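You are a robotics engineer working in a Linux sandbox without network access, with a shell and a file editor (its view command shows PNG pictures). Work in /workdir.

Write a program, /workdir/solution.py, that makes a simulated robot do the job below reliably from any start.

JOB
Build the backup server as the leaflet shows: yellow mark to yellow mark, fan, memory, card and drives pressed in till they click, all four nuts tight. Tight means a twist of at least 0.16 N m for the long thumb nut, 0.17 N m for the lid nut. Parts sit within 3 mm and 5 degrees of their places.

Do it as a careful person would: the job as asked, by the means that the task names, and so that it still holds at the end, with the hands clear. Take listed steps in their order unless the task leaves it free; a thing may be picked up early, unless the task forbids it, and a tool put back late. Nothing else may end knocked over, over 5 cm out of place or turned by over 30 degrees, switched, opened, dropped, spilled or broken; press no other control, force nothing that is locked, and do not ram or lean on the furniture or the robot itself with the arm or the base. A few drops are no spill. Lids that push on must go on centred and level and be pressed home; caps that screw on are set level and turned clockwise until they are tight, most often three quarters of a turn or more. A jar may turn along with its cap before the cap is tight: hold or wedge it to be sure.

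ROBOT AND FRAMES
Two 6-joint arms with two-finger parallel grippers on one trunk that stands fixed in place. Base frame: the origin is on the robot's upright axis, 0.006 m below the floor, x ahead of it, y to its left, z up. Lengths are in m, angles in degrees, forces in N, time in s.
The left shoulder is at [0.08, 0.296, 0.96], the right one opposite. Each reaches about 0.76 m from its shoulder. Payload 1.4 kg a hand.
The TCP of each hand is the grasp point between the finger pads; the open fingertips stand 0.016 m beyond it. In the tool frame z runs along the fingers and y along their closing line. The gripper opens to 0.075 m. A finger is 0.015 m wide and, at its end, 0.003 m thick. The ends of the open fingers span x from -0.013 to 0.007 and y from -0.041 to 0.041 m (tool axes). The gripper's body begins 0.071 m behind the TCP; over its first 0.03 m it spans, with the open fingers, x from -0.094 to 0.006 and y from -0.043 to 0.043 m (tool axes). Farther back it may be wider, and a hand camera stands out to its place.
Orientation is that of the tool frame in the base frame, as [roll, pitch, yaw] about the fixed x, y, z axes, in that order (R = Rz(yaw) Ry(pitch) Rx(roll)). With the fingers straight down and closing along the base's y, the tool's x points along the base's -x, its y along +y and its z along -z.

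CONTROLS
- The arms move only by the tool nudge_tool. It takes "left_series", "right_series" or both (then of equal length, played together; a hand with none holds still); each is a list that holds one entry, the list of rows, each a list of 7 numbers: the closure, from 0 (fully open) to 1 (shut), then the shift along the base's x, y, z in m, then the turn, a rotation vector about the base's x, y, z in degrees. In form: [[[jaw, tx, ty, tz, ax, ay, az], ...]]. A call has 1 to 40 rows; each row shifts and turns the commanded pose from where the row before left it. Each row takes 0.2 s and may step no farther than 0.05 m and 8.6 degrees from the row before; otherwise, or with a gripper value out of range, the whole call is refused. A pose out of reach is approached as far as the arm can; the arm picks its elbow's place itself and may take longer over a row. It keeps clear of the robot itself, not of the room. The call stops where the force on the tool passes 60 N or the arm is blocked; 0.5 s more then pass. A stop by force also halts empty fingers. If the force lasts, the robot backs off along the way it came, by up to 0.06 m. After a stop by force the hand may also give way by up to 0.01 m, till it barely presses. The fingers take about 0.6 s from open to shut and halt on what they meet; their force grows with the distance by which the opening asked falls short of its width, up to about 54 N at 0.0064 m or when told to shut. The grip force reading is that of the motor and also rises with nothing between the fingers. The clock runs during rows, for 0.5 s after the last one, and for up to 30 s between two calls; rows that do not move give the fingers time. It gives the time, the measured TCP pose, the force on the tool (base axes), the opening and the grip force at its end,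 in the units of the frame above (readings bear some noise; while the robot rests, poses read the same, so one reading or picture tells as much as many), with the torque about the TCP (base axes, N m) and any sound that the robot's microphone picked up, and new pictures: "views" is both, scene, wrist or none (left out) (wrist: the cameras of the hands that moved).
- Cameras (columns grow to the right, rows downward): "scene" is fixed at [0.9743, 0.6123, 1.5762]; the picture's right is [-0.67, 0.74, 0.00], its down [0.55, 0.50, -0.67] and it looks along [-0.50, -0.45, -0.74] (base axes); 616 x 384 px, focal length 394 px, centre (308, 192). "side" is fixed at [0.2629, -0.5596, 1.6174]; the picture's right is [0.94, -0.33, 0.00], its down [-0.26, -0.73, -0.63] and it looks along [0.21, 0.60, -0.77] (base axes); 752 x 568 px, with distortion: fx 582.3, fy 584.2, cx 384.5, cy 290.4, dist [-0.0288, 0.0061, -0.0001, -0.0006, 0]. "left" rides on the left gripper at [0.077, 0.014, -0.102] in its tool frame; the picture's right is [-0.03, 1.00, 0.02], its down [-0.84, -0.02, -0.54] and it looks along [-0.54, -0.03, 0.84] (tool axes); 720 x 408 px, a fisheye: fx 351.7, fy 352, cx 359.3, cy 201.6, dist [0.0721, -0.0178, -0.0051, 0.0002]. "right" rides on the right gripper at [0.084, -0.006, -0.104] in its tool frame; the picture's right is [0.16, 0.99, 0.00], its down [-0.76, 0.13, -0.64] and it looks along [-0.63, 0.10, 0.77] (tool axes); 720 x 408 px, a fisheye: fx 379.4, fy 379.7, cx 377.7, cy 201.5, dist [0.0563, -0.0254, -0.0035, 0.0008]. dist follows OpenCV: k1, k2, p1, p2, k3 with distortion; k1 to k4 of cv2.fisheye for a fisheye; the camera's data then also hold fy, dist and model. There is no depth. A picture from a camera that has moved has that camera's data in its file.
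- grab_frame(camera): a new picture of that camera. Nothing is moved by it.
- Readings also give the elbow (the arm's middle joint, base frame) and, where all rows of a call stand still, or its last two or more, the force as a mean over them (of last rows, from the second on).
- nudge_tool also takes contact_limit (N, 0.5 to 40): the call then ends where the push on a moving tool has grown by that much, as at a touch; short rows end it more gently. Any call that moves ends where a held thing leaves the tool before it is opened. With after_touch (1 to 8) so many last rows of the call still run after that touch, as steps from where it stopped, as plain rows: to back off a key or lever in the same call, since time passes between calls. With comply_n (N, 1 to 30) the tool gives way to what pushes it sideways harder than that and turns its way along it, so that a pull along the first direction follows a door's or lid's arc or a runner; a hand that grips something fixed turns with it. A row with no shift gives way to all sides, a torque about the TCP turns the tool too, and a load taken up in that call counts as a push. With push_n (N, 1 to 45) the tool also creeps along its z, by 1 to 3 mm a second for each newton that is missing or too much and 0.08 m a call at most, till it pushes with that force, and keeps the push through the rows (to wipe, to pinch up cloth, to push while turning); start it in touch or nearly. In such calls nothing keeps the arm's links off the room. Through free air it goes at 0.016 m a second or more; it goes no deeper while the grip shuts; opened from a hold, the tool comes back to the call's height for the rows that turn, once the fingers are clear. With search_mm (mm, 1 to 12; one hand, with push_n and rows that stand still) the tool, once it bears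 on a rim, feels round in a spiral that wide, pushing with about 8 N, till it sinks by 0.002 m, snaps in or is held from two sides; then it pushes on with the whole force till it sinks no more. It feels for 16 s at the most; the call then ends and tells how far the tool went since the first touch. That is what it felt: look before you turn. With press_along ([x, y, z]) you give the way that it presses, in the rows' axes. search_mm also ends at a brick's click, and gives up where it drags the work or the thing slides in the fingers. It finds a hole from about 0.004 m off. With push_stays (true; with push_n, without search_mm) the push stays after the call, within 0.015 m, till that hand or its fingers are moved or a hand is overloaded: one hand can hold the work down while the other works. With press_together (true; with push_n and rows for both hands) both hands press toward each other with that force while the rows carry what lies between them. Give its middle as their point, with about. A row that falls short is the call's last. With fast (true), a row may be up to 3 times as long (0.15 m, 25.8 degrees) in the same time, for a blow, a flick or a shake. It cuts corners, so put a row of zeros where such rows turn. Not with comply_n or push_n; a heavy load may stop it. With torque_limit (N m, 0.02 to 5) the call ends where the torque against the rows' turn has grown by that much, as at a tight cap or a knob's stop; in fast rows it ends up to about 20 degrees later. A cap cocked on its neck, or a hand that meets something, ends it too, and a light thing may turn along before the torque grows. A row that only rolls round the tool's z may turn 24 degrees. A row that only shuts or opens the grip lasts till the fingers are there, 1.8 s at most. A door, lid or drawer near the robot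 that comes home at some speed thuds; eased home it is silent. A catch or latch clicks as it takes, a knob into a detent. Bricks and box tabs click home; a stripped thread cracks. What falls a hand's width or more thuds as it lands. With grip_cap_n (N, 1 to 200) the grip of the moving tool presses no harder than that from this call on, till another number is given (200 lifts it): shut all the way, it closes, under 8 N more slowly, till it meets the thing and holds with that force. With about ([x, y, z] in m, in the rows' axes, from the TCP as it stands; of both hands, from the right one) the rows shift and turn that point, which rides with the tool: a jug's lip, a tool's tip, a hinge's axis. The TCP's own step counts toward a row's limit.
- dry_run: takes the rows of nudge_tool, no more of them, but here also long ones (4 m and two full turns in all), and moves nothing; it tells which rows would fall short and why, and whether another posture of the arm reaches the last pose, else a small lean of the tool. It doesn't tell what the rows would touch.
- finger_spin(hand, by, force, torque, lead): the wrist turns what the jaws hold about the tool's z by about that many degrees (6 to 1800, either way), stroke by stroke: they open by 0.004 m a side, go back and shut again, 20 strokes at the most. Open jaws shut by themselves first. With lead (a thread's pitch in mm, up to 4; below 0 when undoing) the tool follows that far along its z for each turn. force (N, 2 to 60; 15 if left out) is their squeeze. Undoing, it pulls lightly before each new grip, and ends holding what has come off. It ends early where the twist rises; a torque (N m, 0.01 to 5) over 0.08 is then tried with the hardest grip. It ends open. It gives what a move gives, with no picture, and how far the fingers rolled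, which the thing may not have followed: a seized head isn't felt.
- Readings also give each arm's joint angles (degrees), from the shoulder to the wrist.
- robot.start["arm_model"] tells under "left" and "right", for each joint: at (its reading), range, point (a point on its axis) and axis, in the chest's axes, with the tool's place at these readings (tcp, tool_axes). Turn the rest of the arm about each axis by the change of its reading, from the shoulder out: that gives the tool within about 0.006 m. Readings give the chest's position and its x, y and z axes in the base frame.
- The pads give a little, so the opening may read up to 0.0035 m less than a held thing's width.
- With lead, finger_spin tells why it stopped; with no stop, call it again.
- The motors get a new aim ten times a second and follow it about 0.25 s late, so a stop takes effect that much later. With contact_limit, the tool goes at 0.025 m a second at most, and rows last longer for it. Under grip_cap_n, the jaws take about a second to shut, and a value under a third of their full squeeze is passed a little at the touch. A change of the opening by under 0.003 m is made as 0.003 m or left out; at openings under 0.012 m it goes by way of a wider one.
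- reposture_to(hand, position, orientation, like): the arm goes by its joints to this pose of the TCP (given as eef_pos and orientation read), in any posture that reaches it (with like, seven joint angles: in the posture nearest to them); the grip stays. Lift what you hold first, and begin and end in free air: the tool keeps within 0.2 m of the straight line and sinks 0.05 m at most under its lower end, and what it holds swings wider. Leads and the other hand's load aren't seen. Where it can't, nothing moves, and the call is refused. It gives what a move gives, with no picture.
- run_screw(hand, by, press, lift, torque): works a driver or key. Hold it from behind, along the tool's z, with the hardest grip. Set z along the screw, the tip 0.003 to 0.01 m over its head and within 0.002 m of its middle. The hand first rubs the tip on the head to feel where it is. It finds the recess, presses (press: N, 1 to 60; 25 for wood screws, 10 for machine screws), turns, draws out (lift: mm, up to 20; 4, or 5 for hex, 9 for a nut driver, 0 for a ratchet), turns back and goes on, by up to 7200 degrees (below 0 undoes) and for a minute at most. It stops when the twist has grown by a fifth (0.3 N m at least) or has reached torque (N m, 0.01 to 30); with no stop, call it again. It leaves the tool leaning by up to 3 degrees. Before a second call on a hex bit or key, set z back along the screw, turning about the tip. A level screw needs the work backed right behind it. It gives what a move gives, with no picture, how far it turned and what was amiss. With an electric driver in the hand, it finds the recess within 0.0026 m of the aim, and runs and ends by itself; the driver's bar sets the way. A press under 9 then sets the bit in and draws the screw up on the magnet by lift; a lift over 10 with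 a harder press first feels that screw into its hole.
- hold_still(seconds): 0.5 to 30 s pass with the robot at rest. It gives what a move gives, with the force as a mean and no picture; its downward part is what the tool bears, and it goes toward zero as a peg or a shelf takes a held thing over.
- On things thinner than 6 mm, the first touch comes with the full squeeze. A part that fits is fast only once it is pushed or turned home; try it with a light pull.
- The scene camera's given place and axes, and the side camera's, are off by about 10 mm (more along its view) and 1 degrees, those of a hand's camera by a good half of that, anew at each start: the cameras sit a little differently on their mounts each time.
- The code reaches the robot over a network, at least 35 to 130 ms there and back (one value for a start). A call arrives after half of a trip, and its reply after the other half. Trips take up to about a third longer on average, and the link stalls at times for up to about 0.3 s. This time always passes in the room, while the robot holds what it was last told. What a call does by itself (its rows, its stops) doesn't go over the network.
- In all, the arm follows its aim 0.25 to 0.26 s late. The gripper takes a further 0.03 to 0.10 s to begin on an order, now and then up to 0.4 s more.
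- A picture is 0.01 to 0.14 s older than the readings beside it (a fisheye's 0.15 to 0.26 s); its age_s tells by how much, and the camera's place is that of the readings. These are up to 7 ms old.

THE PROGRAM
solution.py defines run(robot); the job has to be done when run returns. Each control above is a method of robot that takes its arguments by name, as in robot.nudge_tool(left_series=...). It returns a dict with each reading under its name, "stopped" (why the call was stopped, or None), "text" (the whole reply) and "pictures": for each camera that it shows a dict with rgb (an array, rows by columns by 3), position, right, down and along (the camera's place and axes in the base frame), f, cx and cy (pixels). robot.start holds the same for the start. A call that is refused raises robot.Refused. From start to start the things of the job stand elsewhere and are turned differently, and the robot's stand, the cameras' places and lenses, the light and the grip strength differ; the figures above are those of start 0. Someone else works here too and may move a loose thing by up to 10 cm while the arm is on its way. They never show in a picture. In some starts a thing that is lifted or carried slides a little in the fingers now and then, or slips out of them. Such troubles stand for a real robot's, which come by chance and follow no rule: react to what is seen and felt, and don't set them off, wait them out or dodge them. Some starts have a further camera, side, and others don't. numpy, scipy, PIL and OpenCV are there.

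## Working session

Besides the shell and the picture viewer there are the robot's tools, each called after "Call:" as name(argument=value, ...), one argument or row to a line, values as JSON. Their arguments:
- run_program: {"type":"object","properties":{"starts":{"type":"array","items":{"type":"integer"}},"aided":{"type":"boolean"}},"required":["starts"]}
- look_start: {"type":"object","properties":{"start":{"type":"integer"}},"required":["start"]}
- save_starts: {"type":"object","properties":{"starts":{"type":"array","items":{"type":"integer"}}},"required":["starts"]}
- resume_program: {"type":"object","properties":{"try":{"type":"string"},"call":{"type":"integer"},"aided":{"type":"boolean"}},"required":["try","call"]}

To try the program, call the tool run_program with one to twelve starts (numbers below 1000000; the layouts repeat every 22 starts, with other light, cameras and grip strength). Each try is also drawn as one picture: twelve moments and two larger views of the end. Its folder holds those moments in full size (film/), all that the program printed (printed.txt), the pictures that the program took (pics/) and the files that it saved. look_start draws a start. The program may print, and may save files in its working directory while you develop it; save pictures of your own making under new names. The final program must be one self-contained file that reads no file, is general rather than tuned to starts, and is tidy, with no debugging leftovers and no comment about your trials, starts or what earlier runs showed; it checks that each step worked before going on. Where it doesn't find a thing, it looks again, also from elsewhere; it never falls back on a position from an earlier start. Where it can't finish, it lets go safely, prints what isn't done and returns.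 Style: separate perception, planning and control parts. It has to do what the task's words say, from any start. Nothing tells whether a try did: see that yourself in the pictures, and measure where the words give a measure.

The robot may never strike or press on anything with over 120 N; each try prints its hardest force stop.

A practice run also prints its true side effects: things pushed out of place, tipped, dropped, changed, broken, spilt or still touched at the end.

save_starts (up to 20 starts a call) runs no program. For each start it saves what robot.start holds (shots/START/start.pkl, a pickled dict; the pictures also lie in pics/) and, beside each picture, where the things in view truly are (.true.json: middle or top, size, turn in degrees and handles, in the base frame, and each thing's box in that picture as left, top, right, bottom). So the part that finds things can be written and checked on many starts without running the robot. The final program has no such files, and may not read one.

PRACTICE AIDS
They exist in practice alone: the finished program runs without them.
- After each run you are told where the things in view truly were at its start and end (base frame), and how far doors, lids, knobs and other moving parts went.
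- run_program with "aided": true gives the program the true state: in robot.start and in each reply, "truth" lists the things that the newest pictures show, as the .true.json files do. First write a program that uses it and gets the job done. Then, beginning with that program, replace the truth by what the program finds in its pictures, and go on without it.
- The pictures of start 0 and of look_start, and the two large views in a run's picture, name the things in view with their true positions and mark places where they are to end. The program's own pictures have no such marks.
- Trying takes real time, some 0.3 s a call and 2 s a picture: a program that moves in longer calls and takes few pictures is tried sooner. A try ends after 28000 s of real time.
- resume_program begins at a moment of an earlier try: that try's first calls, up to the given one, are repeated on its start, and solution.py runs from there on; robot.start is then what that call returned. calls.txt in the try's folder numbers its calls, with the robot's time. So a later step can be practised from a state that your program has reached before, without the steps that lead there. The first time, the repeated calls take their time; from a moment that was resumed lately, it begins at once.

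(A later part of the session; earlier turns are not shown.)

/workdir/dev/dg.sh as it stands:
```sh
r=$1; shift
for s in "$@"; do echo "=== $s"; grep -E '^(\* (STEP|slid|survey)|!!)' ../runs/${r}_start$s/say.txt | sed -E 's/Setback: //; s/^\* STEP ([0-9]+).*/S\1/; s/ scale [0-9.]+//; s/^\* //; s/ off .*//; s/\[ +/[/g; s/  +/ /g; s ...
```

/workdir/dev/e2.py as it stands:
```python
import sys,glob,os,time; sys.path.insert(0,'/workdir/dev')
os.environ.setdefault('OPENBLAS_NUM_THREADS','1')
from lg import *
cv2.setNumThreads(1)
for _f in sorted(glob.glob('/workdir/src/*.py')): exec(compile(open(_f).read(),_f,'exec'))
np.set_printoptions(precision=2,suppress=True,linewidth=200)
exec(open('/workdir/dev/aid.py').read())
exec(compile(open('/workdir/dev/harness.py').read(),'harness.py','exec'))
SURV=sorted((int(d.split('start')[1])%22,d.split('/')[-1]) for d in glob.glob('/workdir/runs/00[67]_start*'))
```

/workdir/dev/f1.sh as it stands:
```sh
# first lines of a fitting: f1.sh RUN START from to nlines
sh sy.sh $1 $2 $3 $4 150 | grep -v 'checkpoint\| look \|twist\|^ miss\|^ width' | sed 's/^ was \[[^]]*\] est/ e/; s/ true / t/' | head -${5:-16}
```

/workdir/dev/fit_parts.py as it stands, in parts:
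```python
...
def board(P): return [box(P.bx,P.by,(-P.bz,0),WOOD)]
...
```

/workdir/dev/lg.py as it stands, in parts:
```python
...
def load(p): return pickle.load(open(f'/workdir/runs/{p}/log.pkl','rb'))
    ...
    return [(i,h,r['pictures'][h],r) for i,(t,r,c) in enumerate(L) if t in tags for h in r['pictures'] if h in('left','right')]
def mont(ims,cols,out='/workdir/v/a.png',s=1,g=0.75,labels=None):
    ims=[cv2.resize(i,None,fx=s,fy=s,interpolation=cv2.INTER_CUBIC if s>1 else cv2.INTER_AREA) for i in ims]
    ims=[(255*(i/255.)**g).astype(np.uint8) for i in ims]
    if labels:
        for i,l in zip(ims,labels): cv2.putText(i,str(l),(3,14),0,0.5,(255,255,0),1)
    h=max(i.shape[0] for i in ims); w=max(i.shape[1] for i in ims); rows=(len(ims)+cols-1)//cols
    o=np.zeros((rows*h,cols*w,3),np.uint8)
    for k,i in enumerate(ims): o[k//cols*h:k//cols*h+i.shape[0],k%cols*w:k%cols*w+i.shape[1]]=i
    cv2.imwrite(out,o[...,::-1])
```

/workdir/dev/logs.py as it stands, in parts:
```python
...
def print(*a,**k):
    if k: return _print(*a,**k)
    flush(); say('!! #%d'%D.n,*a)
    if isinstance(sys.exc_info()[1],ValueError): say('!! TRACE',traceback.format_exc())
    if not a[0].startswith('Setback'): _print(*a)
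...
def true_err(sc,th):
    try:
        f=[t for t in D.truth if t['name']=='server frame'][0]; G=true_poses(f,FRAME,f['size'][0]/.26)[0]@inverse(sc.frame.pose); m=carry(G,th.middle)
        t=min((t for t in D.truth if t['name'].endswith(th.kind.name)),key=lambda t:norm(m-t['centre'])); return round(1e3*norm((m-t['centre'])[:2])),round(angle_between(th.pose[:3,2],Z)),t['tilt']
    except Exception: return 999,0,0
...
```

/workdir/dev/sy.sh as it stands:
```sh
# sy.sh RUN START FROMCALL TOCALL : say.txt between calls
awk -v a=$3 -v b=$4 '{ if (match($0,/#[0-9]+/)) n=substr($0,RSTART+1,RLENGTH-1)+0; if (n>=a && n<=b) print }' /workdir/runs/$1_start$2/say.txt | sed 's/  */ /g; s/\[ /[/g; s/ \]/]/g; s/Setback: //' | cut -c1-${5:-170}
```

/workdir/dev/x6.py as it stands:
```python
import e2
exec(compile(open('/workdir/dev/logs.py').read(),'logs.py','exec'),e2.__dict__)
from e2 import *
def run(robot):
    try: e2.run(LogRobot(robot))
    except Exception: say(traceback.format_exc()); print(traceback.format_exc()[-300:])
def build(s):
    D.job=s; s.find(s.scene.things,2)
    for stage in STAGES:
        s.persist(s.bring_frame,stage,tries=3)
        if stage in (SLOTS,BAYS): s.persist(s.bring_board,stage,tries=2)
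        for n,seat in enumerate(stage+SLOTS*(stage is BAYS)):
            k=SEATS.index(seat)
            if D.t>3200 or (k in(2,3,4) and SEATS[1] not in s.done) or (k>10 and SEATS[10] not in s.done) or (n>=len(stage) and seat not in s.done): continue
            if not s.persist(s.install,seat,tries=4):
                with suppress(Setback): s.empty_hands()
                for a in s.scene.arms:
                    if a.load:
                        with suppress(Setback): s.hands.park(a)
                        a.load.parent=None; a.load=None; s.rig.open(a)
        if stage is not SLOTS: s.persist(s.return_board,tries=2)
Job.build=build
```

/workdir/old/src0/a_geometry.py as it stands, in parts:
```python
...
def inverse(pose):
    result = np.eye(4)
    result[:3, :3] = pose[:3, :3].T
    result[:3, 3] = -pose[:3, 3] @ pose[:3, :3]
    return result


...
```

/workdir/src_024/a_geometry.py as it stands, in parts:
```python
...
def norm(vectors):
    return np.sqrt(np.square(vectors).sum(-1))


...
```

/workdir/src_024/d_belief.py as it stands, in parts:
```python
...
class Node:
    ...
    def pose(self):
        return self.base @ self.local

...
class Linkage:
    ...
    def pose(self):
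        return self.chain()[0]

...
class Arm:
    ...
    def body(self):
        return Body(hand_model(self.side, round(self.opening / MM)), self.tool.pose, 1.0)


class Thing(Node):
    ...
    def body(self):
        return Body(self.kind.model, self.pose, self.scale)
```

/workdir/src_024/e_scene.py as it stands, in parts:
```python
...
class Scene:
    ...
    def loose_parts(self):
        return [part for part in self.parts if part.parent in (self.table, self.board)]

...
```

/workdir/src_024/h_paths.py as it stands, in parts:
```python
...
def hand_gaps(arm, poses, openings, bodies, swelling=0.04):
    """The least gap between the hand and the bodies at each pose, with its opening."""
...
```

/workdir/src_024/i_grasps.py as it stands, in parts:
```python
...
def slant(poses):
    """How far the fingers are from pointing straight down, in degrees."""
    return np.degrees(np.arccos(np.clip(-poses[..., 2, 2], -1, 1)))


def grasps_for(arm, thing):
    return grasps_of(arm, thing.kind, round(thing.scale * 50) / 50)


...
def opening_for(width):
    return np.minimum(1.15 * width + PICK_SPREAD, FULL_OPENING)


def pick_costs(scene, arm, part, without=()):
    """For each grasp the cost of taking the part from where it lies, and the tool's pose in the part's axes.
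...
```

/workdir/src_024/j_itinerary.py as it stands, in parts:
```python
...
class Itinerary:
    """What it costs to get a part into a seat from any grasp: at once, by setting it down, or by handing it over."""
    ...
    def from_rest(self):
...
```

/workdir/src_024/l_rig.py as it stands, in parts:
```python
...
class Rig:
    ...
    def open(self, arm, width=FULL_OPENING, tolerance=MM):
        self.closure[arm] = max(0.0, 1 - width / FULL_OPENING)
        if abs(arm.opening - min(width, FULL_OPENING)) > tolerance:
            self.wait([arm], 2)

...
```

Call:
run_program(
  starts=[172,173,174,175,180,181,182],
  aided=true,
)

```text
start 172: the program ran to its end; ended at 2242 s after 1414 calls; force stops 0; side effects: none; picture: runs/025_start172/film.png
truly, at the start (base frame, m): server frame middle [0.539, 0.019, 0.79], turned -78.0 degrees; processor middle [0.42, -0.206, 0.755], turned -5.0 degrees; heat sink middle [0.401, -0.357, 0.757], turned 14.0 degrees; server lid middle [0.566, 0.339, 0.759], turned 176.0 degrees; long thumb nut middle [0.518, -0.37, 0.753], turned 44.0 degrees; long thumb nut middle [0.549, -0.387, 0.753], turned 120.0 degrees; processor fan middle [0.349, -0.159, 0.744], turned -144.0 degrees; memory module middle [0.474, -0.274, 0.761], turned -93.0 degrees; memory module middle [0.519, -0.254, 0.761], turned -95.0 degrees; network card middle [0.558, -0.257, 0.771], turned 175.0 degrees; backup drive middle [0.579, -0.28, 0.778], turned -14.0 degrees; backup drive middle [0.638, -0.265, 0.778], turned -5.0 degrees; lid nut middle [0.375, 0.116, 0.745], turned -53.0 degrees; lid nut middle [0.345, 0.058, 0.745], turned 138.0 degrees; lid board middle [0.531, 0.33, 0.741], turned -93.0 degrees; server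 parts board middle [0.517, -0.288, 0.751], turned -95.0 degrees
truly, at the end (base frame, m): server frame middle [0.42, -0.025, 0.79], turned -89.0 degrees; processor middle [0.42, -0.006, 0.756], turned -89.0 degrees; heat sink middle [0.42, -0.007, 0.77], turned 90.0 degrees; server lid middle [0.419, -0.025, 0.844], turned 91.0 degrees; long thumb nut middle [0.42, -0.048, 0.782], turned 43.0 degrees; long thumb nut middle [0.419, 0.036, 0.783], turned 126.0 degrees; processor fan middle [0.42, -0.007, 0.786], turned -90.0 degrees; memory module middle [0.501, -0.276, 0.75], turned -94.0 degrees; memory module middle [0.477, -0.005, 0.766], turned -89.0 degrees; network card middle [0.418, 0.075, 0.778], turned -89.0 degrees; backup drive middle [0.42, -0.094, 0.782], turned -89.0 degrees; backup drive middle [0.421, -0.123, 0.782], turned 91.0 degrees; lid nut middle [0.334, 0.089, 0.84], turned 176.0 degrees; lid nut middle [0.505, -0.139, 0.84], turned -21.0 degrees; lid board middle [0.531, 0.33, 0.741], turned -93.0 degrees; server parts board middle [0.523, -0.287, 0.751], turned -94.0 degrees
truly, parts that move: door lever turns from 0 (shut) to 40 (open) degrees: -0 at the start, -0 to -0 on the way, -0 at the end
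Not done: memory module.

start 173: the program ran to its end; ended at 1884 s after 1121 calls; force stops 0; side effects: none; picture: runs/025_start173/film.png
truly, at the start (base frame, m): server frame middle [0.609, -0.051, 0.793], turned 99.0 degrees; processor middle [0.462, -0.245, 0.754], turned -169.0 degrees; heat sink middle [0.414, -0.395, 0.757], turned 43.0 degrees; server lid middle [0.522, 0.265, 0.76], turned 101.0 degrees; long thumb nut middle [0.534, -0.425, 0.752], turned -12.0 degrees; long thumb nut middle [0.565, -0.432, 0.766], turned 101.0 degrees; processor fan middle [0.518, -0.518, 0.743], turned 160.0 degrees; memory module middle [0.522, -0.306, 0.761], turned -99.0 degrees; memory module middle [0.563, -0.312, 0.761], turned -99.0 degrees; network card middle [0.603, -0.318, 0.772], turned 171.0 degrees; backup drive middle [0.646, -0.326, 0.78], turned -9.0 degrees; backup drive middle [0.689, -0.333, 0.78], turned -9.0 degrees; lid nut middle [0.419, -0.014, 0.744], turned 153.0 degrees; lid nut middle [0.409, 0.075, 0.744], turned -168.0 degrees; lid board middle [0.563, 0.229, 0.74], turned -71.0 degrees; server parts board middle [0.556, -0.348, 0.75], turned -99.0 degrees
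truly, at the end (base frame, m): server frame middle [0.469, -0.066, 0.793], turned 87.0 degrees; processor middle [0.468, -0.087, 0.756], turned 87.0 degrees; heat sink middle [0.467, -0.086, 0.771], turned 87.0 degrees; server lid middle [0.469, -0.066, 0.851], turned 87.0 degrees; long thumb nut middle [0.466, -0.132, 0.785], turned 56.0 degrees; long thumb nut middle [0.47, -0.041, 0.784], turned 115.0 degrees; processor fan middle [0.467, -0.086, 0.788], turned 177.0 degrees; memory module middle [0.405, -0.084, 0.767], turned 87.0 degrees; memory module middle [0.53, -0.09, 0.767], turned 87.0 degrees; network card middle [0.464, -0.173, 0.779], turned 87.0 degrees; backup drive middle [0.472, 0.009, 0.784], turned 87.0 degrees; backup drive middle [0.474, 0.04, 0.784], turned 87.0 degrees; lid nut middle [0.554, -0.195, 0.847], turned 120.0 degrees; lid nut middle [0.383, 0.063, 0.847], turned -79.0 degrees; door lever middle [0.128, 0.687, 1.016], turned to -0.0 degrees (shut 0.0, open 40.0); server parts board middle [0.561, -0.35, 0.75], turned -100.0 degrees
truly, parts that move: door lever turns from 0 (shut) to 40 (open) degrees: -0 at the start, -0 to -0 on the way, -0 at the end
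The server is built.

start 174: the program ran to its end; ended at 2382 s after 1440 calls; force stops 0; side effects: none; picture: runs/025_start174/film.png
truly, at the start (base frame, m): server frame middle [0.505, 0.168, 0.789], turned 179.0 degrees; processor middle [0.367, -0.04, 0.75], turned -169.0 degrees; heat sink middle [0.339, -0.181, 0.753], turned 84.0 degrees; server lid middle [0.542, 0.441, 0.754], turned 171.0 degrees; long thumb nut middle [0.452, -0.235, 0.762], turned 49.0 degrees; long thumb nut middle [0.529, -0.21, 0.748], turned 160.0 degrees; processor fan middle [0.738, -0.195, 0.739], turned -155.0 degrees; memory module middle [0.436, -0.083, 0.757], turned -85.0 degrees; memory module middle [0.476, -0.063, 0.757], turned -98.0 degrees; network card middle [0.519, -0.075, 0.768], turned -175.0 degrees; backup drive middle [0.564, -0.073, 0.776], turned 5.0 degrees; backup drive middle [0.608, -0.069, 0.776], turned 5.0 degrees; lid nut middle [0.392, 0.469, 0.747], turned 21.0 degrees; lid nut middle [0.359, 0.417, 0.747], turned 14.0 degrees; lid board middle [0.518, 0.445, 0.735], turned -99.0 degrees; server parts board middle [0.48, -0.117, 0.746], turned -85.0 degrees
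truly, at the end (base frame, m): server frame middle [0.452, 0.148, 0.789], turned 178.0 degrees; processor middle [0.473, 0.147, 0.752], turned 178.0 degrees; heat sink middle [0.472, 0.147, 0.768], turned 178.0 degrees; server lid middle [0.452, 0.149, 0.849], turned 178.0 degrees; long thumb nut middle [0.426, 0.149, 0.78], turned -109.0 degrees; long thumb nut middle [0.519, 0.146, 0.781], turned -156.0 degrees; processor fan middle [0.472, 0.147, 0.785], turned 177.0 degrees; memory module middle [0.47, 0.084, 0.763], turned 178.0 degrees; memory module middle [0.475, 0.211, 0.764], turned 178.0 degrees; network card middle [0.561, 0.144, 0.775], turned 177.0 degrees; backup drive middle [0.375, 0.151, 0.781], turned -2.0 degrees; backup drive middle [0.343, 0.152, 0.781], turned -2.0 degrees; lid nut middle [0.582, 0.237, 0.845], turned -166.0 degrees; lid nut middle [0.321, 0.06, 0.845], turned -108.0 degrees; lid board middle [0.518, 0.445, 0.735], turned -99.0 degrees
The server is built.

start 175: the program ran to its end; ended at 3024 s after 1718 calls; force stops 0; side effects: sv ram1 on the floor; picture: runs/025_start175/film.png
truly, at the start (base frame, m): server frame middle [0.55, 0.069, 0.797], turned -93.0 degrees; processor middle [0.392, -0.128, 0.758], turned 10.0 degrees; heat sink middle [0.354, 0.027, 0.752], turned -98.0 degrees; server lid middle [0.559, 0.341, 0.762], turned 174.0 degrees; long thumb nut middle [0.483, -0.297, 0.756], turned 48.0 degrees; long thumb nut middle [0.534, -0.293, 0.756], turned 39.0 degrees; processor fan middle [0.51, -0.398, 0.747], turned -76.0 degrees; memory module middle [0.456, -0.176, 0.764], turned -93.0 degrees; memory module middle [0.494, -0.197, 0.764], turned 76.0 degrees; network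 card middle [0.538, -0.179, 0.776], turned 177.0 degrees; backup drive middle [0.583, -0.183, 0.784], turned -3.0 degrees; backup drive middle [0.627, -0.186, 0.784], turned -3.0 degrees; lid nut middle [0.517, 0.49, 0.748], turned -114.0 degrees; lid nut middle [0.397, 0.126, 0.748], turned -102.0 degrees; lid board middle [0.534, 0.344, 0.743], turned -96.0 degrees; server parts board middle [0.494, -0.215, 0.753], turned -93.0 degrees
truly, at the end (base frame, m): server frame middle [0.419, 0.068, 0.797], turned -93.0 degrees; processor middle [0.421, 0.089, 0.76], turned -93.0 degrees; heat sink middle [0.421, 0.088, 0.775], turned -93.0 degrees; server lid middle [0.419, 0.068, 0.856], turned 87.0 degrees; long thumb nut middle [0.418, 0.042, 0.788], turned -10.0 degrees; long thumb nut middle [0.423, 0.135, 0.789], turned 44.0 degrees; memory module middle [0.483, 0.085, 0.771], turned -93.0 degrees; memory module middle [0.367, -0.595, 0.002], turned 12.0 degrees; network card middle [0.425, 0.176, 0.782], turned -93.0 degrees; backup drive middle [0.415, -0.008, 0.788], turned -93.0 degrees; backup drive middle [0.413, -0.039, 0.788], turned 87.0 degrees; lid nut middle [0.334, 0.199, 0.852], turned -108.0 degrees; lid nut middle [0.504, -0.064, 0.852], turned 169.0 degrees; lid board middle [0.534, 0.344, 0.743], turned -96.0 degrees; server parts board middle [0.487, -0.21, 0.753], turned -94.0 degrees; door lever middle [0.125, 0.829, 1.019], turned to -0.0 degrees (shut 0.0, open 40.0)
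truly, parts that move: door lever turns from 0 (shut) to 40 (open) degrees: -0 at the start, -0 to -0 on the way, -0 at the end
Not done: memory module.

start 180: the program ran to its end; ended at 2563 s after 1510 calls; force stops 0; side effects: none; picture: runs/025_start180/film.png
truly, at the start (base frame, m): server frame middle [0.558, 0.068, 0.803], turned -71.0 degrees; processor middle [0.445, -0.148, 0.766], turned 151.0 degrees; heat sink middle [0.489, -0.395, 0.76], turned 175.0 degrees; server lid middle [0.483, 0.402, 0.771], turned 34.0 degrees; long thumb nut middle [0.5, -0.33, 0.777], turned -113.0 degrees; long thumb nut middle [0.594, -0.317, 0.764], turned 1.0 degrees; processor fan middle [0.427, -0.28, 0.763], turned 129.0 degrees; memory module middle [0.502, -0.218, 0.772], turned -95.0 degrees; memory module middle [0.548, -0.195, 0.772], turned -94.0 degrees; network card middle [0.589, -0.197, 0.783], turned 176.0 degrees; backup drive middle [0.631, -0.2, 0.791], turned -4.0 degrees; backup drive middle [0.673, -0.203, 0.791], turned -4.0 degrees; lid nut middle [0.384, 0.122, 0.756], turned -165.0 degrees; lid nut middle [0.339, 0.068, 0.756], turned 5.0 degrees; lid board middle [0.498, 0.358, 0.752], turned -78.0 degrees; server parts board middle [0.547, -0.23, 0.762], turned -94.0 degrees
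truly, at the end (base frame, m): server frame middle [0.486, 0.072, 0.803], turned 25.0 degrees; processor middle [0.467, 0.063, 0.768], turned 25.0 degrees; heat sink middle [0.468, 0.064, 0.782], turned 25.0 degrees; server lid middle [0.485, 0.071, 0.859], turned 25.0 degrees; long thumb nut middle [0.507, 0.082, 0.795], turned 28.0 degrees; long thumb nut middle [0.428, 0.044, 0.795], turned 78.0 degrees; processor fan middle [0.468, 0.064, 0.799], turned 26.0 degrees; memory module middle [0.493, 0.009, 0.778], turned 25.0 degrees; memory module middle [0.442, 0.117, 0.778], turned 25.0 degrees; network card middle [0.394, 0.028, 0.789], turned 25.0 degrees; backup drive middle [0.551, 0.103, 0.795], turned 26.0 degrees; backup drive middle [0.578, 0.116, 0.795], turned -154.0 degrees; lid nut middle [0.556, 0.203, 0.856], turned -157.0 degrees; lid nut middle [0.415, -0.06, 0.856], turned -16.0 degrees; lid board middle [0.498, 0.358, 0.752], turned -78.0 degrees; server parts board middle [0.544, -0.226, 0.762], turned -94.0 degrees
truly, parts that move: door lever turns from 0 (shut) to 40 (open) degrees: -0 at the start, -0 to -0 on the way, -0 at the end
The server is built.

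start 181: the program ran to its end; ended at 2162 s after 1267 calls; force stops 0; side effects: none; picture: runs/025_start181/film.png
truly, at the start (base frame, m): server frame middle [0.523, 0.132, 0.797], turned -19.0 degrees; processor middle [0.414, -0.086, 0.759], turned 139.0 degrees; heat sink middle [0.707, -0.268, 0.753], turned 61.0 degrees; server lid middle [0.574, 0.38, 0.765], turned 165.0 degrees; long thumb nut middle [0.448, -0.247, 0.757], turned -2.0 degrees; long thumb nut middle [0.546, -0.275, 0.757], turned -8.0 degrees; processor fan middle [0.612, -0.321, 0.757], turned 11.0 degrees; memory module middle [0.473, -0.142, 0.766], turned -101.0 degrees; memory module middle [0.512, -0.149, 0.766], turned -101.0 degrees; network card middle [0.542, -0.183, 0.764], turned 176.0 degrees; backup drive middle [0.596, -0.165, 0.784], turned -11.0 degrees; backup drive middle [0.657, -0.16, 0.784], turned -9.0 degrees; lid nut middle [0.358, 0.297, 0.749], turned -99.0 degrees; lid nut middle [0.357, 0.247, 0.749], turned -160.0 degrees; lid board middle [0.554, 0.376, 0.745], turned -107.0 degrees; server parts board middle [0.508, -0.184, 0.755], turned -101.0 degrees
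truly, at the end (base frame, m): server frame middle [0.444, 0.091, 0.797], turned 3.0 degrees; processor middle [0.424, 0.09, 0.761], turned 3.0 degrees; heat sink middle [0.425, 0.09, 0.776], turned -177.0 degrees; server lid middle [0.444, 0.09, 0.853], turned -177.0 degrees; long thumb nut middle [0.469, 0.092, 0.788], turned -85.0 degrees; long thumb nut middle [0.38, 0.087, 0.789], turned 93.0 degrees; processor fan middle [0.425, 0.09, 0.792], turned 93.0 degrees; memory module middle [0.421, 0.15, 0.772], turned 3.0 degrees; memory module middle [0.427, 0.029, 0.772], turned 3.0 degrees; network card middle [0.34, 0.085, 0.783], turned 3.0 degrees; backup drive middle [0.517, 0.094, 0.789], turned 3.0 degrees; backup drive middle [0.548, 0.096, 0.789], turned 3.0 degrees; lid nut middle [0.562, 0.186, 0.85], turned 83.0 degrees; lid nut middle [0.327, -0.005, 0.85], turned -161.0 degrees; lid board middle [0.554, 0.376, 0.745], turned -107.0 degrees; server parts board middle [0.501, -0.183, 0.755], turned -103.0 degrees
The server is built.

start 182: the program ran to its end; ended at 2123 s after 1364 calls; force stops 1, the hardest at 60 N; side effects: none; picture: runs/025_start182/film.png
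truly, at the start (base frame, m): server frame middle [0.431, 0.157, 0.79], turned -9.0 degrees; processor middle [0.361, -0.078, 0.754], turned -8.0 degrees; heat sink middle [0.272, -0.198, 0.754], turned -60.0 degrees; server lid middle [0.521, 0.471, 0.76], turned -176.0 degrees; long thumb nut middle [0.395, -0.26, 0.765], turned 125.0 degrees; long thumb nut middle [0.446, -0.247, 0.752], turned 5.0 degrees; processor fan middle [0.644, -0.195, 0.744], turned -125.0 degrees; memory module middle [0.415, -0.129, 0.76], turned -100.0 degrees; memory module middle [0.454, -0.135, 0.76], turned -100.0 degrees; network card middle [0.501, -0.14, 0.771], turned 175.0 degrees; backup drive middle [0.534, -0.15, 0.778], turned -10.0 degrees; backup drive middle [0.574, -0.157, 0.778], turned -10.0 degrees; lid nut middle [0.367, 0.499, 0.753], turned 29.0 degrees; lid nut middle [0.305, 0.39, 0.745], turned -35.0 degrees; server parts board middle [0.449, -0.169, 0.75], turned -100.0 degrees; lid board middle [0.506, 0.417, 0.741], turned -87.0 degrees
truly, at the end (base frame, m): server frame middle [0.401, 0.064, 0.79], turned -9.0 degrees; processor middle [0.381, 0.067, 0.756], turned -9.0 degrees; heat sink middle [0.381, 0.068, 0.77], turned -9.0 degrees; server lid middle [0.4, 0.064, 0.845], turned 171.0 degrees; long thumb nut middle [0.424, 0.06, 0.782], turned 156.0 degrees; long thumb nut middle [0.339, 0.074, 0.783], turned 117.0 degrees; processor fan middle [0.381, 0.068, 0.786], turned -99.0 degrees; memory module middle [0.372, 0.009, 0.766], turned -9.0 degrees; memory module middle [0.39, 0.125, 0.766], turned -9.0 degrees; network card middle [0.302, 0.08, 0.777], turned -9.0 degrees; backup drive middle [0.499, 0.049, 0.782], turned -9.0 degrees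; backup drive middle [0.47, 0.053, 0.782], turned -8.0 degrees; lid nut middle [0.529, 0.131, 0.841], turned -161.0 degrees; lid nut middle [0.272, -0.003, 0.841], turned 129.0 degrees; lid board middle [0.506, 0.417, 0.741], turned -87.0 degrees; server parts board middle [0.453, -0.163, 0.75], turned -100.0 degrees
The server is built.
```

```bash
cd /workdir/dev && sh dg.sh 025 172 173 174 175 180 181 182 | sed -E 's/slid #([0-9]+) (frame|board) [^;]*/slid#\1 \2/g'
```

```text
=== 172
survey #16;slid#122 frame;S0;S1;S2;!! #312 long thumb nut does not come over its seat.;!! #433 long thumb nut does not go into its seat.;survey #468 modul:(5, 4, 103);S3;S4;S5;S6;!! #981 memory module has been moved.;!! #983 memory module cannot be drawn within reach.;survey #1003 modul:(4, 90, 105);!! #1003 memory module cannot be drawn within reach.;!! #1003 memory module cannot be drawn within reach.;S7;slid#1070 board;S8;S9;S5;S7;slid#1182 board;S10;S11;S12;!! #1414 Not done: memory module.;
=== 173
survey #16;slid#100 frame;S0;S1;S2;S3;S4;slid#563 board;S5;S6;!! #631 memory module has been moved.;S7;slid#733 board;S8;S9;S5;S6;S7;slid#860 board;S10;S11;S12;!! #1121 The server is built.;
=== 174
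survey #16;slid#48 frame;S0;S1;S2;S3;!! #469 long thumb nut has not stayed in its seat.;survey #489 nut:(0, 89, 77) modul:(5, 13, 62);!! REGRIP #504;!! STUCK 0 9;!! REGRIP #511;!! REGRIP #546;S4;!! #827 memory module has been moved.;survey #849 board:(13, 0, 0);S5;S6;!! #917 fingers do not get round memory module.;S7;slid#1050 board;S8;S9;S5;S6;S7;slid#1188 board;S10;S11;S12;!! #1440 The server is built.;
=== 175
survey #16 board:(15, 0, 0);slid#100 frame;S0;!! #152 server frame has to be found anew.;survey #174 board:(16, 0, 0) modul:(4, 9, 47);!! #177 server frame has to be found anew.;survey #197 board:(16, 0, 0) modul:(1, 11, 47);S1;S2;S3;S4;S5;!! #744 memory module has been moved.;!! #748 memory module is no longer where it was.;survey #768 board:(16, 0, 0) modul:(2, 12, 47);!! #1003 memory module does not go into its slot.;S6;!! #1126 fingers do not get round memory module.;!! #1151 left arm cannot reach that far.;survey #1172 board:(16, 0, 0) modul:(18, 82, 153);!! #1176 left arm cannot reach that far.;!! #1183 left arm cannot reach that far.;S7;slid#1318 board;S8;!! STUCK 0 21;!! REGRIP #1330;S9;S5;S7;slid#1439 board;S10;S11;S12;!! #1718 Not done: memory module.;
=== 180
survey #16;slid#98 frame;S0;S1;S2;S3;!! #420 long thumb nut is no longer where it was.;survey #442;S4;S5;S6;S7;slid#1058 board;S8;S9;!! #1122 left arm cannot reach that far.;S5;S6;S7;slid#1179 board;slid#1207 frame;slid#1239 frame;slid#1269 frame;S10;S11;S12;!! #1510 The server is built.;
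=== 181
survey #16;slid#50 frame;S0;!! #67 stopped in row 23 (left hand): held thing left tool.;survey #89;!! #106 fingers have missed processor.;survey #126;!! #149 processor is not home yet.;S1;S2;S3;S4;slid#638 board;S5;S6;S7;S8;S9;S5;S6;S7;slid#983 board;slid#1013 frame;S10;S11;S12;!! #1267 The server is built.;
=== 182
survey #16;slid#50 frame;slid#81 frame;S0;S1;S2;S3;S4;slid#675 board;S5;S6;!! #832 memory module does not go into its slot.;S7;!! #913 network card has been moved.;S8;S9;S5;S6;S7;slid#1092 board;S10;S11;S12;!! #1364 The server is built.;
```

```bash
cd /workdir/dev && cat > tq.py <<'EOF'
# tq.py RUN_start name : tilt changes over time of parts with that name
import sys,pickle,numpy as np
seen=[]
with open('/workdir/runs/%s/log.pk'%sys.argv[1],'rb') as f:
    n=0
    while n<int((sys.argv+[9999])[3]):
        try: name,kw,r=pickle.load(f)
        except Exception: break
        for t in r.get('truth') or []:
            k=np.r_[t['centre'],t['tilt']/1500]
            if t['name'].endswith(sys.argv[2]) and t['centre'][2]<.78 and all(np.linalg.norm(k-s)>.006 for s in seen): seen.append(k); print('#%d'%n,[round(x*1e3) for x in t['centre']],t['tilt'],round(t['yaw']),end='; ')
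        n+=1
print()
EOF
python tq.py 025_start172 module 1003; python tq.py 025_start175 module 780;python tq.py 025_start174 module 917; python tq.py 025_start180 module 900; cat > ov.py <<'EOF'
# ov.py RUN start:call{l|r} ... : overlays, half size
import sys,cv2,numpy as np
ims=[cv2.resize(cv2.imread('/workdir/runs/%s_start%s/o_%s.jpg'%(sys.argv[1],*a.split(':'))),(720,408),interpolation=cv2.INTER_AREA) for a in sys.argv[2:]]
for i,a in zip(ims,sys.argv[2:]): cv2.putText(i,a,(5,15),0,.5,(0,255,255))
if len(ims)%2 and len(ims)>1: ims.append(0*ims[0])
cv2.imwrite('/workdir/v/a.png',np.vstack([np.hstack(ims[k:k+2]) for k in range(0,len(ims),2)]))
EOF
python ov.py 025 172:981r 175:744r
```

```text
#0 [474, -274, 761] 8 -93; #0 [519, -254, 761] 4 -95; #231 [489, -275, 755] 117 -93; #232 [492, -276, 752] 103 -92; #675 [498, -278, 752] 104 -91; #675 [523, -256, 761] 11 -93; #944 [477, -4, 776] 1 -89; #972 [477, -5, 766] 1 -89; 
#0 [456, -176, 764] 4 -93; #0 [494, -197, 764] 9 76; #0 [436, -83, 757] 4 -85; #0 [476, -63, 757] 7 -98; #132 [466, -61, 751] 62 -97; #862 [463, -60, 749] 90 -98; #867 [471, 85, 779] 1 179; #873 [474, 83, 774] 1 178; #893 [473, 84, 768] 0 179; #907 [476, -65, 749] 90 -97; #910 [501, -72, 749] 90 -98; 
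#0 [502, -218, 772] 9 -95; #0 [548, -195, 772] 4 -94; #104 [516, -220, 764] 109 -95; Traceback (most recent call last):
  File "/workdir/dev/tq.py", line 10, in <module>
    k=np.r_[t['centre'],t['tilt']/1500]
                        ~^^^^^^^^
KeyError: 'tilt'
Traceback (most recent call last):
  File "/workdir/dev/tq.py", line 10, in <module>
    k=np.r_[t['centre'],t['tilt']/1500]
                        ~^^^^^^^^
KeyError: 'tilt'
```

View /workdir/v/a.png

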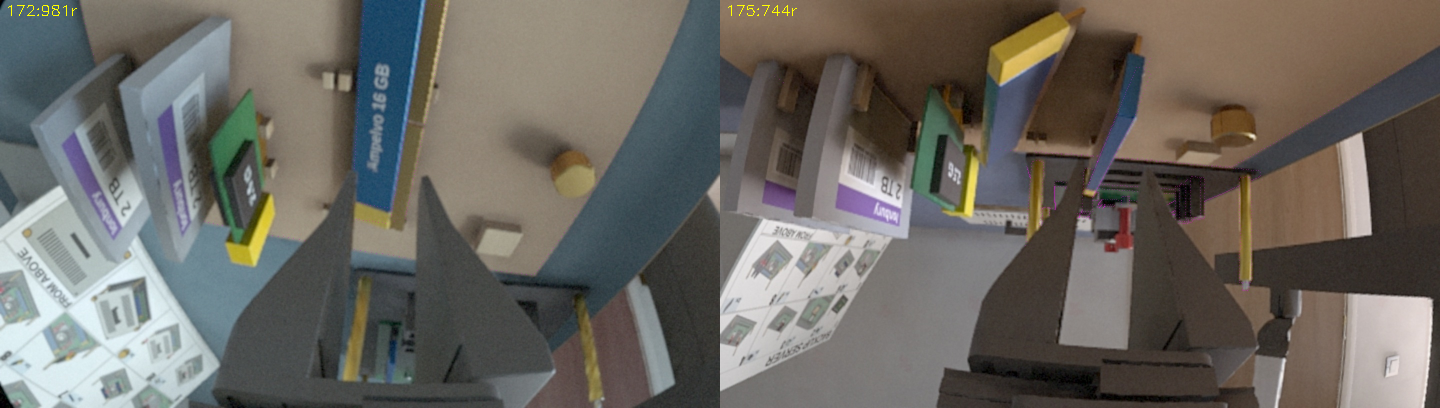

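```bash
cd /workdir/dev && cat > tt.py <<'EOF'
from x6 import *
import builtins; print=builtins.print
j,D.truth=pickle.load(open('/workdir/runs/025_start172/ck_survey_1003.pkl','rb')); sc=j.scene
p=[p for p in sc.loose_parts() if p.kind is MEMORY][0]; print((inverse(sc.board.pose)@p.pose)[:3]*(1,1,1,1e3),sc.scale,true_err(sc,p),p.parent is sc.board)
a=sc.arms[1]; g=grasps_for(a,p); c,P=pick_costs(sc,a,p); print(np.isfinite(c).sum())
k=np.flatnonzero((g.widths>.02)&(slant(p.pose@g.poses)<12))
for b in sc.things:
    if b is not p and b.found:
        x=hand_gaps(a,p.pose@g.poses[k],opening_for(g.widths[k]),[b.body()])*1e3
        if x.min()<5: print(b.kind.name,x)
t=time.time(); it=Itinerary(sc,p,SEATS[6]); m=it.from_rest(); print(it.least,m.cost,m.action)
EOF
python tt.py; sh f1.sh 025 175 740 800 30; sh sy.sh 025 175 1115 1185 170 | grep -v 'checkpoint' | head -50
```

```text
[[  1.     0.02  -0.02 -11.08]
 [  0.02  -0.     1.   -39.42]
 [  0.02  -1.    -0.     8.64]] 0.9530756183777302 (4, 90, 105) True
0
server frame [ 3.58 25.   25.   15.03 25.   25.  ]
parts board [-2.15 -1.32 -1.38 -1.63 -1.19 -1.66]
0.9634099419476253 inf None
* pick #741 modul r(lean 40 off 19 wedge 0) slant 40
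!! #744 the memory module has been moved.
* pick #746 modul r(lean 40 off 19 wedge 0) slant 46
!! #748 the memory module is no longer where it was.
* survey #768 scale 1.044 board:(16, 0, 0) modul:(2, 12, 47)
* pick #768 modul r(lean 40 off 19 wedge 0) slant 41
 lift 0 33
 in hand [-0.7 -0.1 1.2 0.7 -0. -0.3]
 vantage True el 50 d 0.29 apart 95 cpu 0.1
 e [5.4 1.5 42.1 -0.4 -0.5 -0.] t[4.4 1.9 41.1 0. 1.]
 e [2.4 -3. 17.4 -0.7 -3.3 0.4] t[0.9 -3. 17.4 0. 3.]
 e [-0. -0.5 21.4 -0.1 0. -0.1] t[-0.2 -0.2 21.2 0. 0.]
 e [-0. -0.5 21.6 -0.1 -0.1 -0.1] t[-0.2 -0.2 21.2 0. 0.]
 e [0.8 -0.3 12.5 -0.2 0.1 0.2] t[0.7 -0.2 12.6 0. 0.]
 strokes 15 z 6.3 3.0 1.9 0.5 -0.3 -2.1 -3.7 -4.0 -4.7 -5.5 -6.7 -6.6 -7.8 -8.5 -8.7
 #1115 look r:board 1.00/120 d3.8 r:modul 0.55/168 d5.1
 #1119 look r:modul 0.79/135 d10.4
!! #1126 the fingers do not get round the memory module.
* pick #1129 modul r(lean 30 off 5 wedge 0) slant 41
 #1131 look r:board 1.00/91 d2.5 r:modul 0.71/170 d4.8
 #1137 look r:modul 0.93/111 d12.6
 miss [-2.2 1.7 5. 0.4 0.5 0.3]
 width 6.0/6.8 51.6
 lift 0 24
 #1146 look r:modul 0.80/84 d7.6
 in hand [-7.8 -2.7 3.7 -1. 0.4 -1.]
* hand over #1146 l(lean 120 off 48 wedge 0)
 vantage True el 22 d 0.25 apart 60 cpu 0.1
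 #1149 look l:modul 0.68/260 d17.2
 #1151 look l:modul 0.85/115 d7.6
!! #1151 the left arm cannot reach that far.
 #1153 look r:modul 0.70/62 d5.7
* survey #1172 scale 1.044 board:(16, 0, 0) modul:(18, 82, 153)
* hand over #1172 l(lean 150 off 52 wedge 0)
 vantage True el 66 d 0.20 apart 94 cpu 0.1
 #1176 look r:modul 0.91/92 d5.4 l:modul 0.79/354 d5.4
!! #1176 the left arm cannot reach that far.
 #1177 look r:modul 0.90/94 d0.5
* hand over #1178 l(lean 130 off 49 wedge 0)
 vantage True el 34 d 0.29 apart 92 cpu 0.1
 #1181 look l:modul 0.66/383 d1.0 r:modul 0.74/87 d0.1
 #1183 look l:modul 0.94/101 d4.2 r:modul 0.63/155 d3.2
!! #1183 the left arm cannot reach that far.
 #1185 look r:modul 0.66/159 d0.7
```

```bash
cd /workdir/dev && sh f1.sh 025 175 795 1110 70 | cut -c1-110 | grep -v vantage; python ov.py 025 175:1146r 175:1151l 175:1176l 175:1183l
```

```text
 e [-0. -0.5 21.4 -0.1 0. -0.1] t[-0.2 -0.2 21.2 0. 0.]
 e [-0. -0.5 21.6 -0.1 -0.1 -0.1] t[-0.2 -0.2 21.2 0. 0.]
 e [0.8 -0.3 12.5 -0.2 0.1 0.2] t[0.7 -0.2 12.6 0. 0.]
 strokes 15 z 6.3 3.0 1.9 0.5 -0.3 -2.1 -3.7 -4.0 -4.7 -5.5 -6.7 -6.6 -7.8 -8.5 -8.7
 e [-0.4 0.2 6.5 -0. 3.1 -0.2] t[0.7 0.8 6.9 0. 3.]
 press -12.0 [-0.7 -0.4 -2.7 -0. 0.2 -0.1] [3.8 0.5 10.8]
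 press -22.0 [-4.4 -1.1 -7.1 -0.2 1.3 0.1] [-4.2 -3.7 23.2]
 press -32.0 [-6.8 -5. -15.7 -0.8 2.2 -0.2] [-3.8 -1.1 31.2]
 #821 nudge_tool stopped in row 8 (right hand): the arm was blocked (hand on something outside); the commanded
 pressed #822 False 
 e [0.2 0.2 8.6 0.2 2.7 -0.2] t[0.7 -0.2 8.8 0. 3.]
 strokes 1 z 4.6
 e [6. -3. 7.1 -0.8 -1.1 -0.2] t[5.6 -2.8 7.9 0. 2.]
 strokes 1 z 2.9
 e [2. 0.6 5.9 -0.4 -0.9 0.1] t[0.7 0.8 6.9 0. 1.]
 press -12.0 [-0.1 -1.1 -3.1 -0.4 -0. -0.1] [-4.4 -2.1 12.4]
 press -22.0 [-3.2 -3. -7. -1. 0.7 -0.2] [-0.6 -0.8 21.4]
 press -32.0 [-6.2 -4.9 -15.2 -1.5 1.6 -0.2] [0.8 0.5 29.3]
 #847 nudge_tool stopped in row 8 (right hand): the arm was blocked (hand on something outside); the commanded
 pressed #848 False 
 e [0.5 -0.6 9.7 -0.6 -2.5 0.9] t[-0.2 -0.2 9.8 1. 3.]
 strokes 1 z 6.1
 e [4.3 -4.8 8.1 -0.4 -1.4 -0.3] t[3.8 -4.8 7.9 -1. 2.]
 strokes 1 z 5.9
 e [-0. 0.3 8.5 -0.3 0.4 0.3] t[-0.2 -0.2 8.8 0. 0.]
 strokes 1 z 7.3
 e [0.5 0.3 8.3 -1. -0.2 -0.6] t[-0.2 -0.2 8.8 -1. 1.]
 strokes 1 z 5.0
 e [1.3 -2.2 7.3 2.1 -1. -0.4] t[-0.1 -3.1 8.8 0. 1.]
 press -12.0 [0.1 -0.9 -2.2 -0.4 0.1 -0.3] [2.6 0.5 12.6]
 press -22.0 [-3.9 -2.7 -6.6 -1.1 1.3 -0.4] [-1.8 -1.9 21.7]
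 press -32.0 [-7.3 -4.9 -14.7 -1.8 2.4 -0.6] [-1.6 -1.6 31.6]
 #888 nudge_tool stopped in row 8 (right hand): the arm was blocked (hand on something outside); the commanded
 pressed #889 False 
 e [3.8 -4.3 7.2 1.5 -0.1 -0.2] t[3.8 -4.8 7.9 0. 0.]
 strokes 1 z 6.1
 e [1.3 -1.7 8.2 0.1 -0.7 0.2] t[0.8 -1.1 8.8 0. 1.]
 strokes 1 z 5.8
 e [-0.1 -0.3 9.6 -0.8 -0.1 0.5] t[-0.2 -0.2 8.8 0. 1.]
 press -12.0 [-0.8 -0.8 -1.9 -0.4 -0.1 0.] [2.7 0.3 13.2]
 press -22.0 [-3.8 -2.8 -6.1 -0.9 0.7 0.1] [-2.7 -1.8 21.8]
 press -32.0 [-7.3 -5.1 -14.6 -1.7 2. 0.] [-4.4 -2.6 30.2]
 #914 nudge_tool stopped in row 8 (right hand): the arm was blocked (hand on something outside); the commanded
 pressed #915 False 
 e [2.9 -0.6 8.2 -2.2 -0.6 -0.3] t[2.6 -0.1 8.8 0. 1.]
 strokes 1 z 5.4
 e [2.4 -2.4 7.9 -1.3 -1.8 0.2] t[0.8 -2.1 9.8 0. 2.]
 strokes 1 z 5.6
 e [3.6 -0.4 8.9 -0.9 -1.9 -0.2] t[2.6 -0.1 9.8 0. 2.]
 strokes 1 z 5.7
 e [2.6 5.2 8.5 0.5 -1.3 -0.4] t[1.4 4.6 8.8 -1. 1.]
 strokes 1 z 7.9
 e [-1.1 -0.6 9.3 -0.3 -0.4 0.8] t[-0.2 -1.2 9.8 1. 1.]
 press -12.0 [-1. -1.7 -2.4 -0.6 -0.1 0.1] [-3. -2.4 9.8]
 press -22.0 [-3.1 -3. -5.2 -1.1 0.6 0.] [-2.1 -2.2 20.2]
 press -32.0 [-7.1 -5.9 -14.2 -1.8 1.8 -0.2] [4. 1.9 28.8]
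 #958 nudge_tool stopped in row 8 (right hand): the arm was blocked (hand on something outside); the commanded
 pressed #959 False 
 e [2.1 -2.2 9.4 -1.1 -1.4 0.4] t[0.8 -2.1 9.8 1. 1.]
 strokes 1 z 7.6
 e [1.7 -7.7 9.7 -0.8 -0.3 0.6] t[1.1 -7.8 10.7 1. 0.]
 strokes 1 z 7.9
 e [-0.4 -0.4 9.9 0.2 -0.1 -0.3] t[-0.2 -0.2 10.7 0. 1.]
 strokes 1 z 7.1
 e [2.3 -4.7 8.4 -0.6 -0.9 -0.1] t[1.9 -4.9 8.8 0. 1.]
 strokes 1 z 7.2
 e [-1.2 -0.7 9.8 0.3 -0.1 -0.1] t[-1.1 -1.2 10.7 0. 1.]
 press -12.0 [-1.3 -1.4 -2.8 -0.2 0.1 -0.2] [-5.6 -2. 11.9]
 press -22.0 [-3. -2.6 -5.1 -0.8 1. -0.1] [-2.6 -2. 21.3]
 press -32.0 [-6.9 -5.4 -14.3 -1.5 2. -0.3] [0.5 -0.6 29.8]
```

View /workdir/v/a.png

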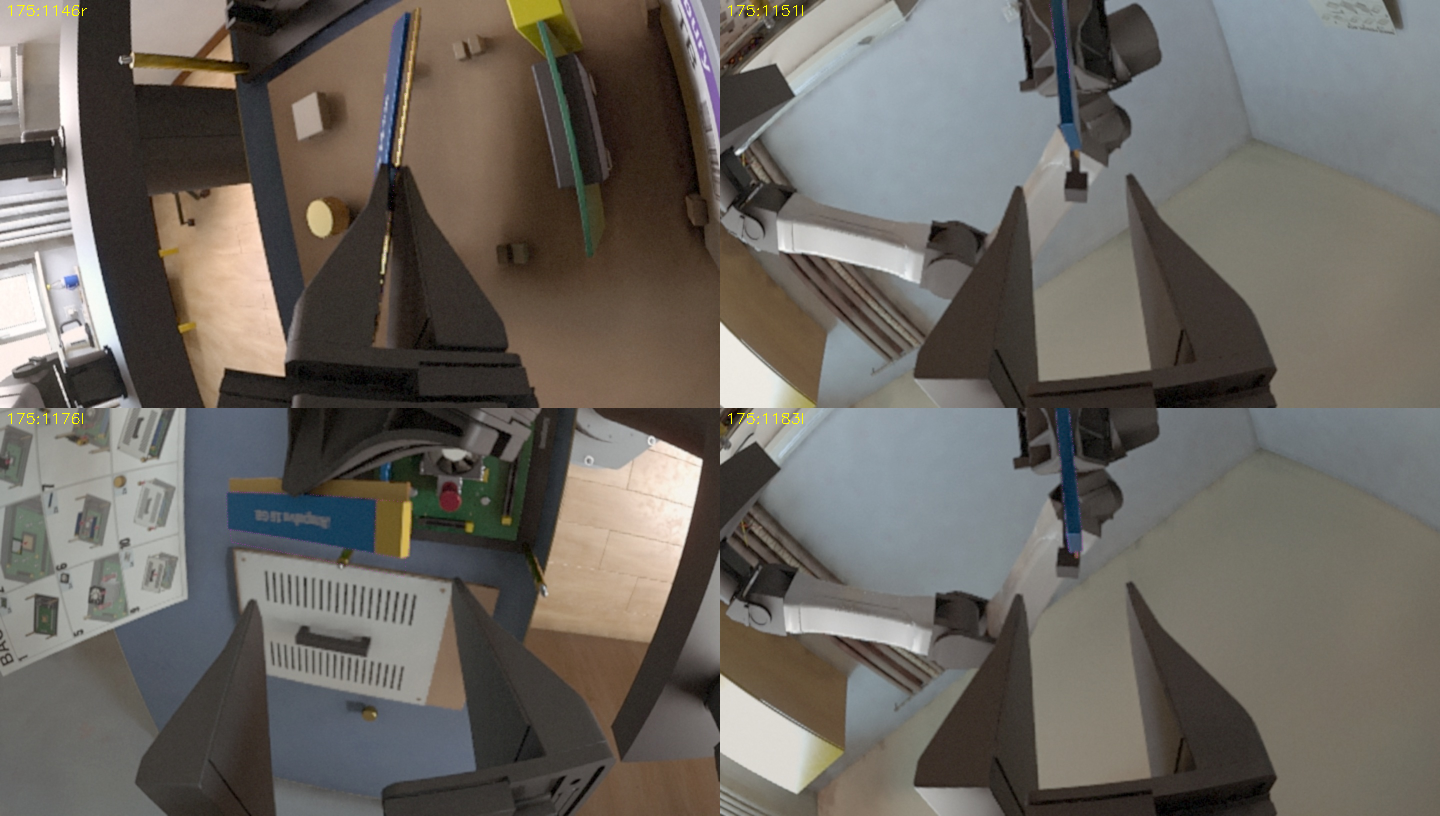

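```bash
cd /workdir/dev && grep -n "^AT_REST\|^IN_SEAT\|^ON_TABLE" ../src/*.py; grep -n "def looks" -A12 *.py | cut -c1-200 | head -16; sh f1.sh 025 172 290 345 34 | cut -c1-130; echo; sh f1.sh 025 174 425 472 24 | cut -c1-130
```

```text
../src/e_scene.py:11:ON_TABLE, AT_REST = doubt((10, 10, 0), (0, 0, 4)), doubt((9, 9, 2), (4, 4, 8))
../src/e_scene.py:12:IN_SEAT = doubt(3, 4)
harness.py:66:def looks(run,lo,hi):
harness.py-67-    for k,(nm,kw,r) in enumerate(read_log(run)):
harness.py-68-        if k>hi: return
harness.py-69-        if r.get('truth'): D.truth=r['truth']+[t for t in D.truth if all(o['name']!=t['name'] for o in r['truth'])]
harness.py-70-        if k>=lo and os.path.exists('/workdir/runs/%s/sc_%d.pkl'%(run,k)):
harness.py-71-            sc=scene_at(run,k); yield k,sc,[Sight(sc,a,r['pictures'][a.name]) for a in sc.arms if a.name in r['pictures']]
harness.py-72-def dots(si,things):
harness.py-73-    im=np.ascontiguousarray(si.view.rgb).copy()
harness.py-74-    for t in things:
harness.py-75-        b,*o=si.as_seen([t.body()]+si.scene.bodies(without=[t])[:-1]); e=outline(si.view,b,o+si.hands,700,(1.2,2.5),creases=True)
harness.py-76-        for x,y in e.pixels: im[int(round(y)),int(round(x))]=(0,255,0)
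harness.py-77-    return im
 e [2.5 -6.9 14.1 -1.5 -1.3 0.] t[3.1 -5.7 16.8 35. 2.]
 e [2.3 -6.3 13.7 -2.1 -0.6 -0.3] t[3.1 -5.7 15.8 35. 3.]
 e [2.4 -6.4 13.7 -2.1 -0.6 -0.3] t[3.1 -5.7 15.8 35. 3.]
 e [2.7 -6.6 14.1 -2.4 -0.6 -0.1] t[3.1 -5.7 16.8 36. 3.]
!! #312 the long thumb nut does not come over its seat.
* set down #326 [0.5 -0.36 0.75] off [1. -0. -0.] (1, 87, 88)
* pick #326 nut r(lean 45 off 5 wedge 0) slant 42
 lift 0 32
 in hand [4.3 0.1 2.2 -0.6 4.8 -0.1]
 vantage True el 35 d 0.33 apart 51 cpu 0.5
 e [1.6 -2.5 28.9 -2.6 -2.3 -4.2] t[-1.1 -2.5 33.5 -105. 5.]

 e [1.1 -0. 15.2 0.7 -0.5 -0.2] t[3.5 4.5 18.8 41. 19.]
 e [0.8 1.2 12.8 1.9 0. 0.7] t[3.5 4.5 16.9 41. 18.]
 strokes 4 z 2.9 -3.3 -3.2 -3.5
 e [2.5 3.6 -2.4 0.1 -0.3 0.1] t[5.3 7.4 2.8 41. 16.]
 e [3.4 3.3 21.7 -0.3 -1.1 0.3] t[5.3 7.4 25.4 42. 17.]
 e [0.5 -2.4 18.2 0. -0.2 0.3] t[3.6 1.7 21.6 41. 16.]
 e [0.5 -2.4 18.3 -0. -0.2 0.3] t[3.6 1.7 21.6 41. 16.]
 e [0.1 -0.3 13.6 0.5 0.5 0.5] t[3.5 3.5 17.9 41. 16.]
 strokes 4 z -2.0 -3.1 -3.2 -3.3
 e [2.1 1.7 -2.2 -0.8 0. -0.6] t[5.3 6.4 2.8 40. 16.]
 vantage True el 51 d 0.20 apart 106 cpu 0.3
 vantage True el 50 d 0.20 apart 79 cpu 0.1
!! #469 the long thumb nut has not stayed in its seat.
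```

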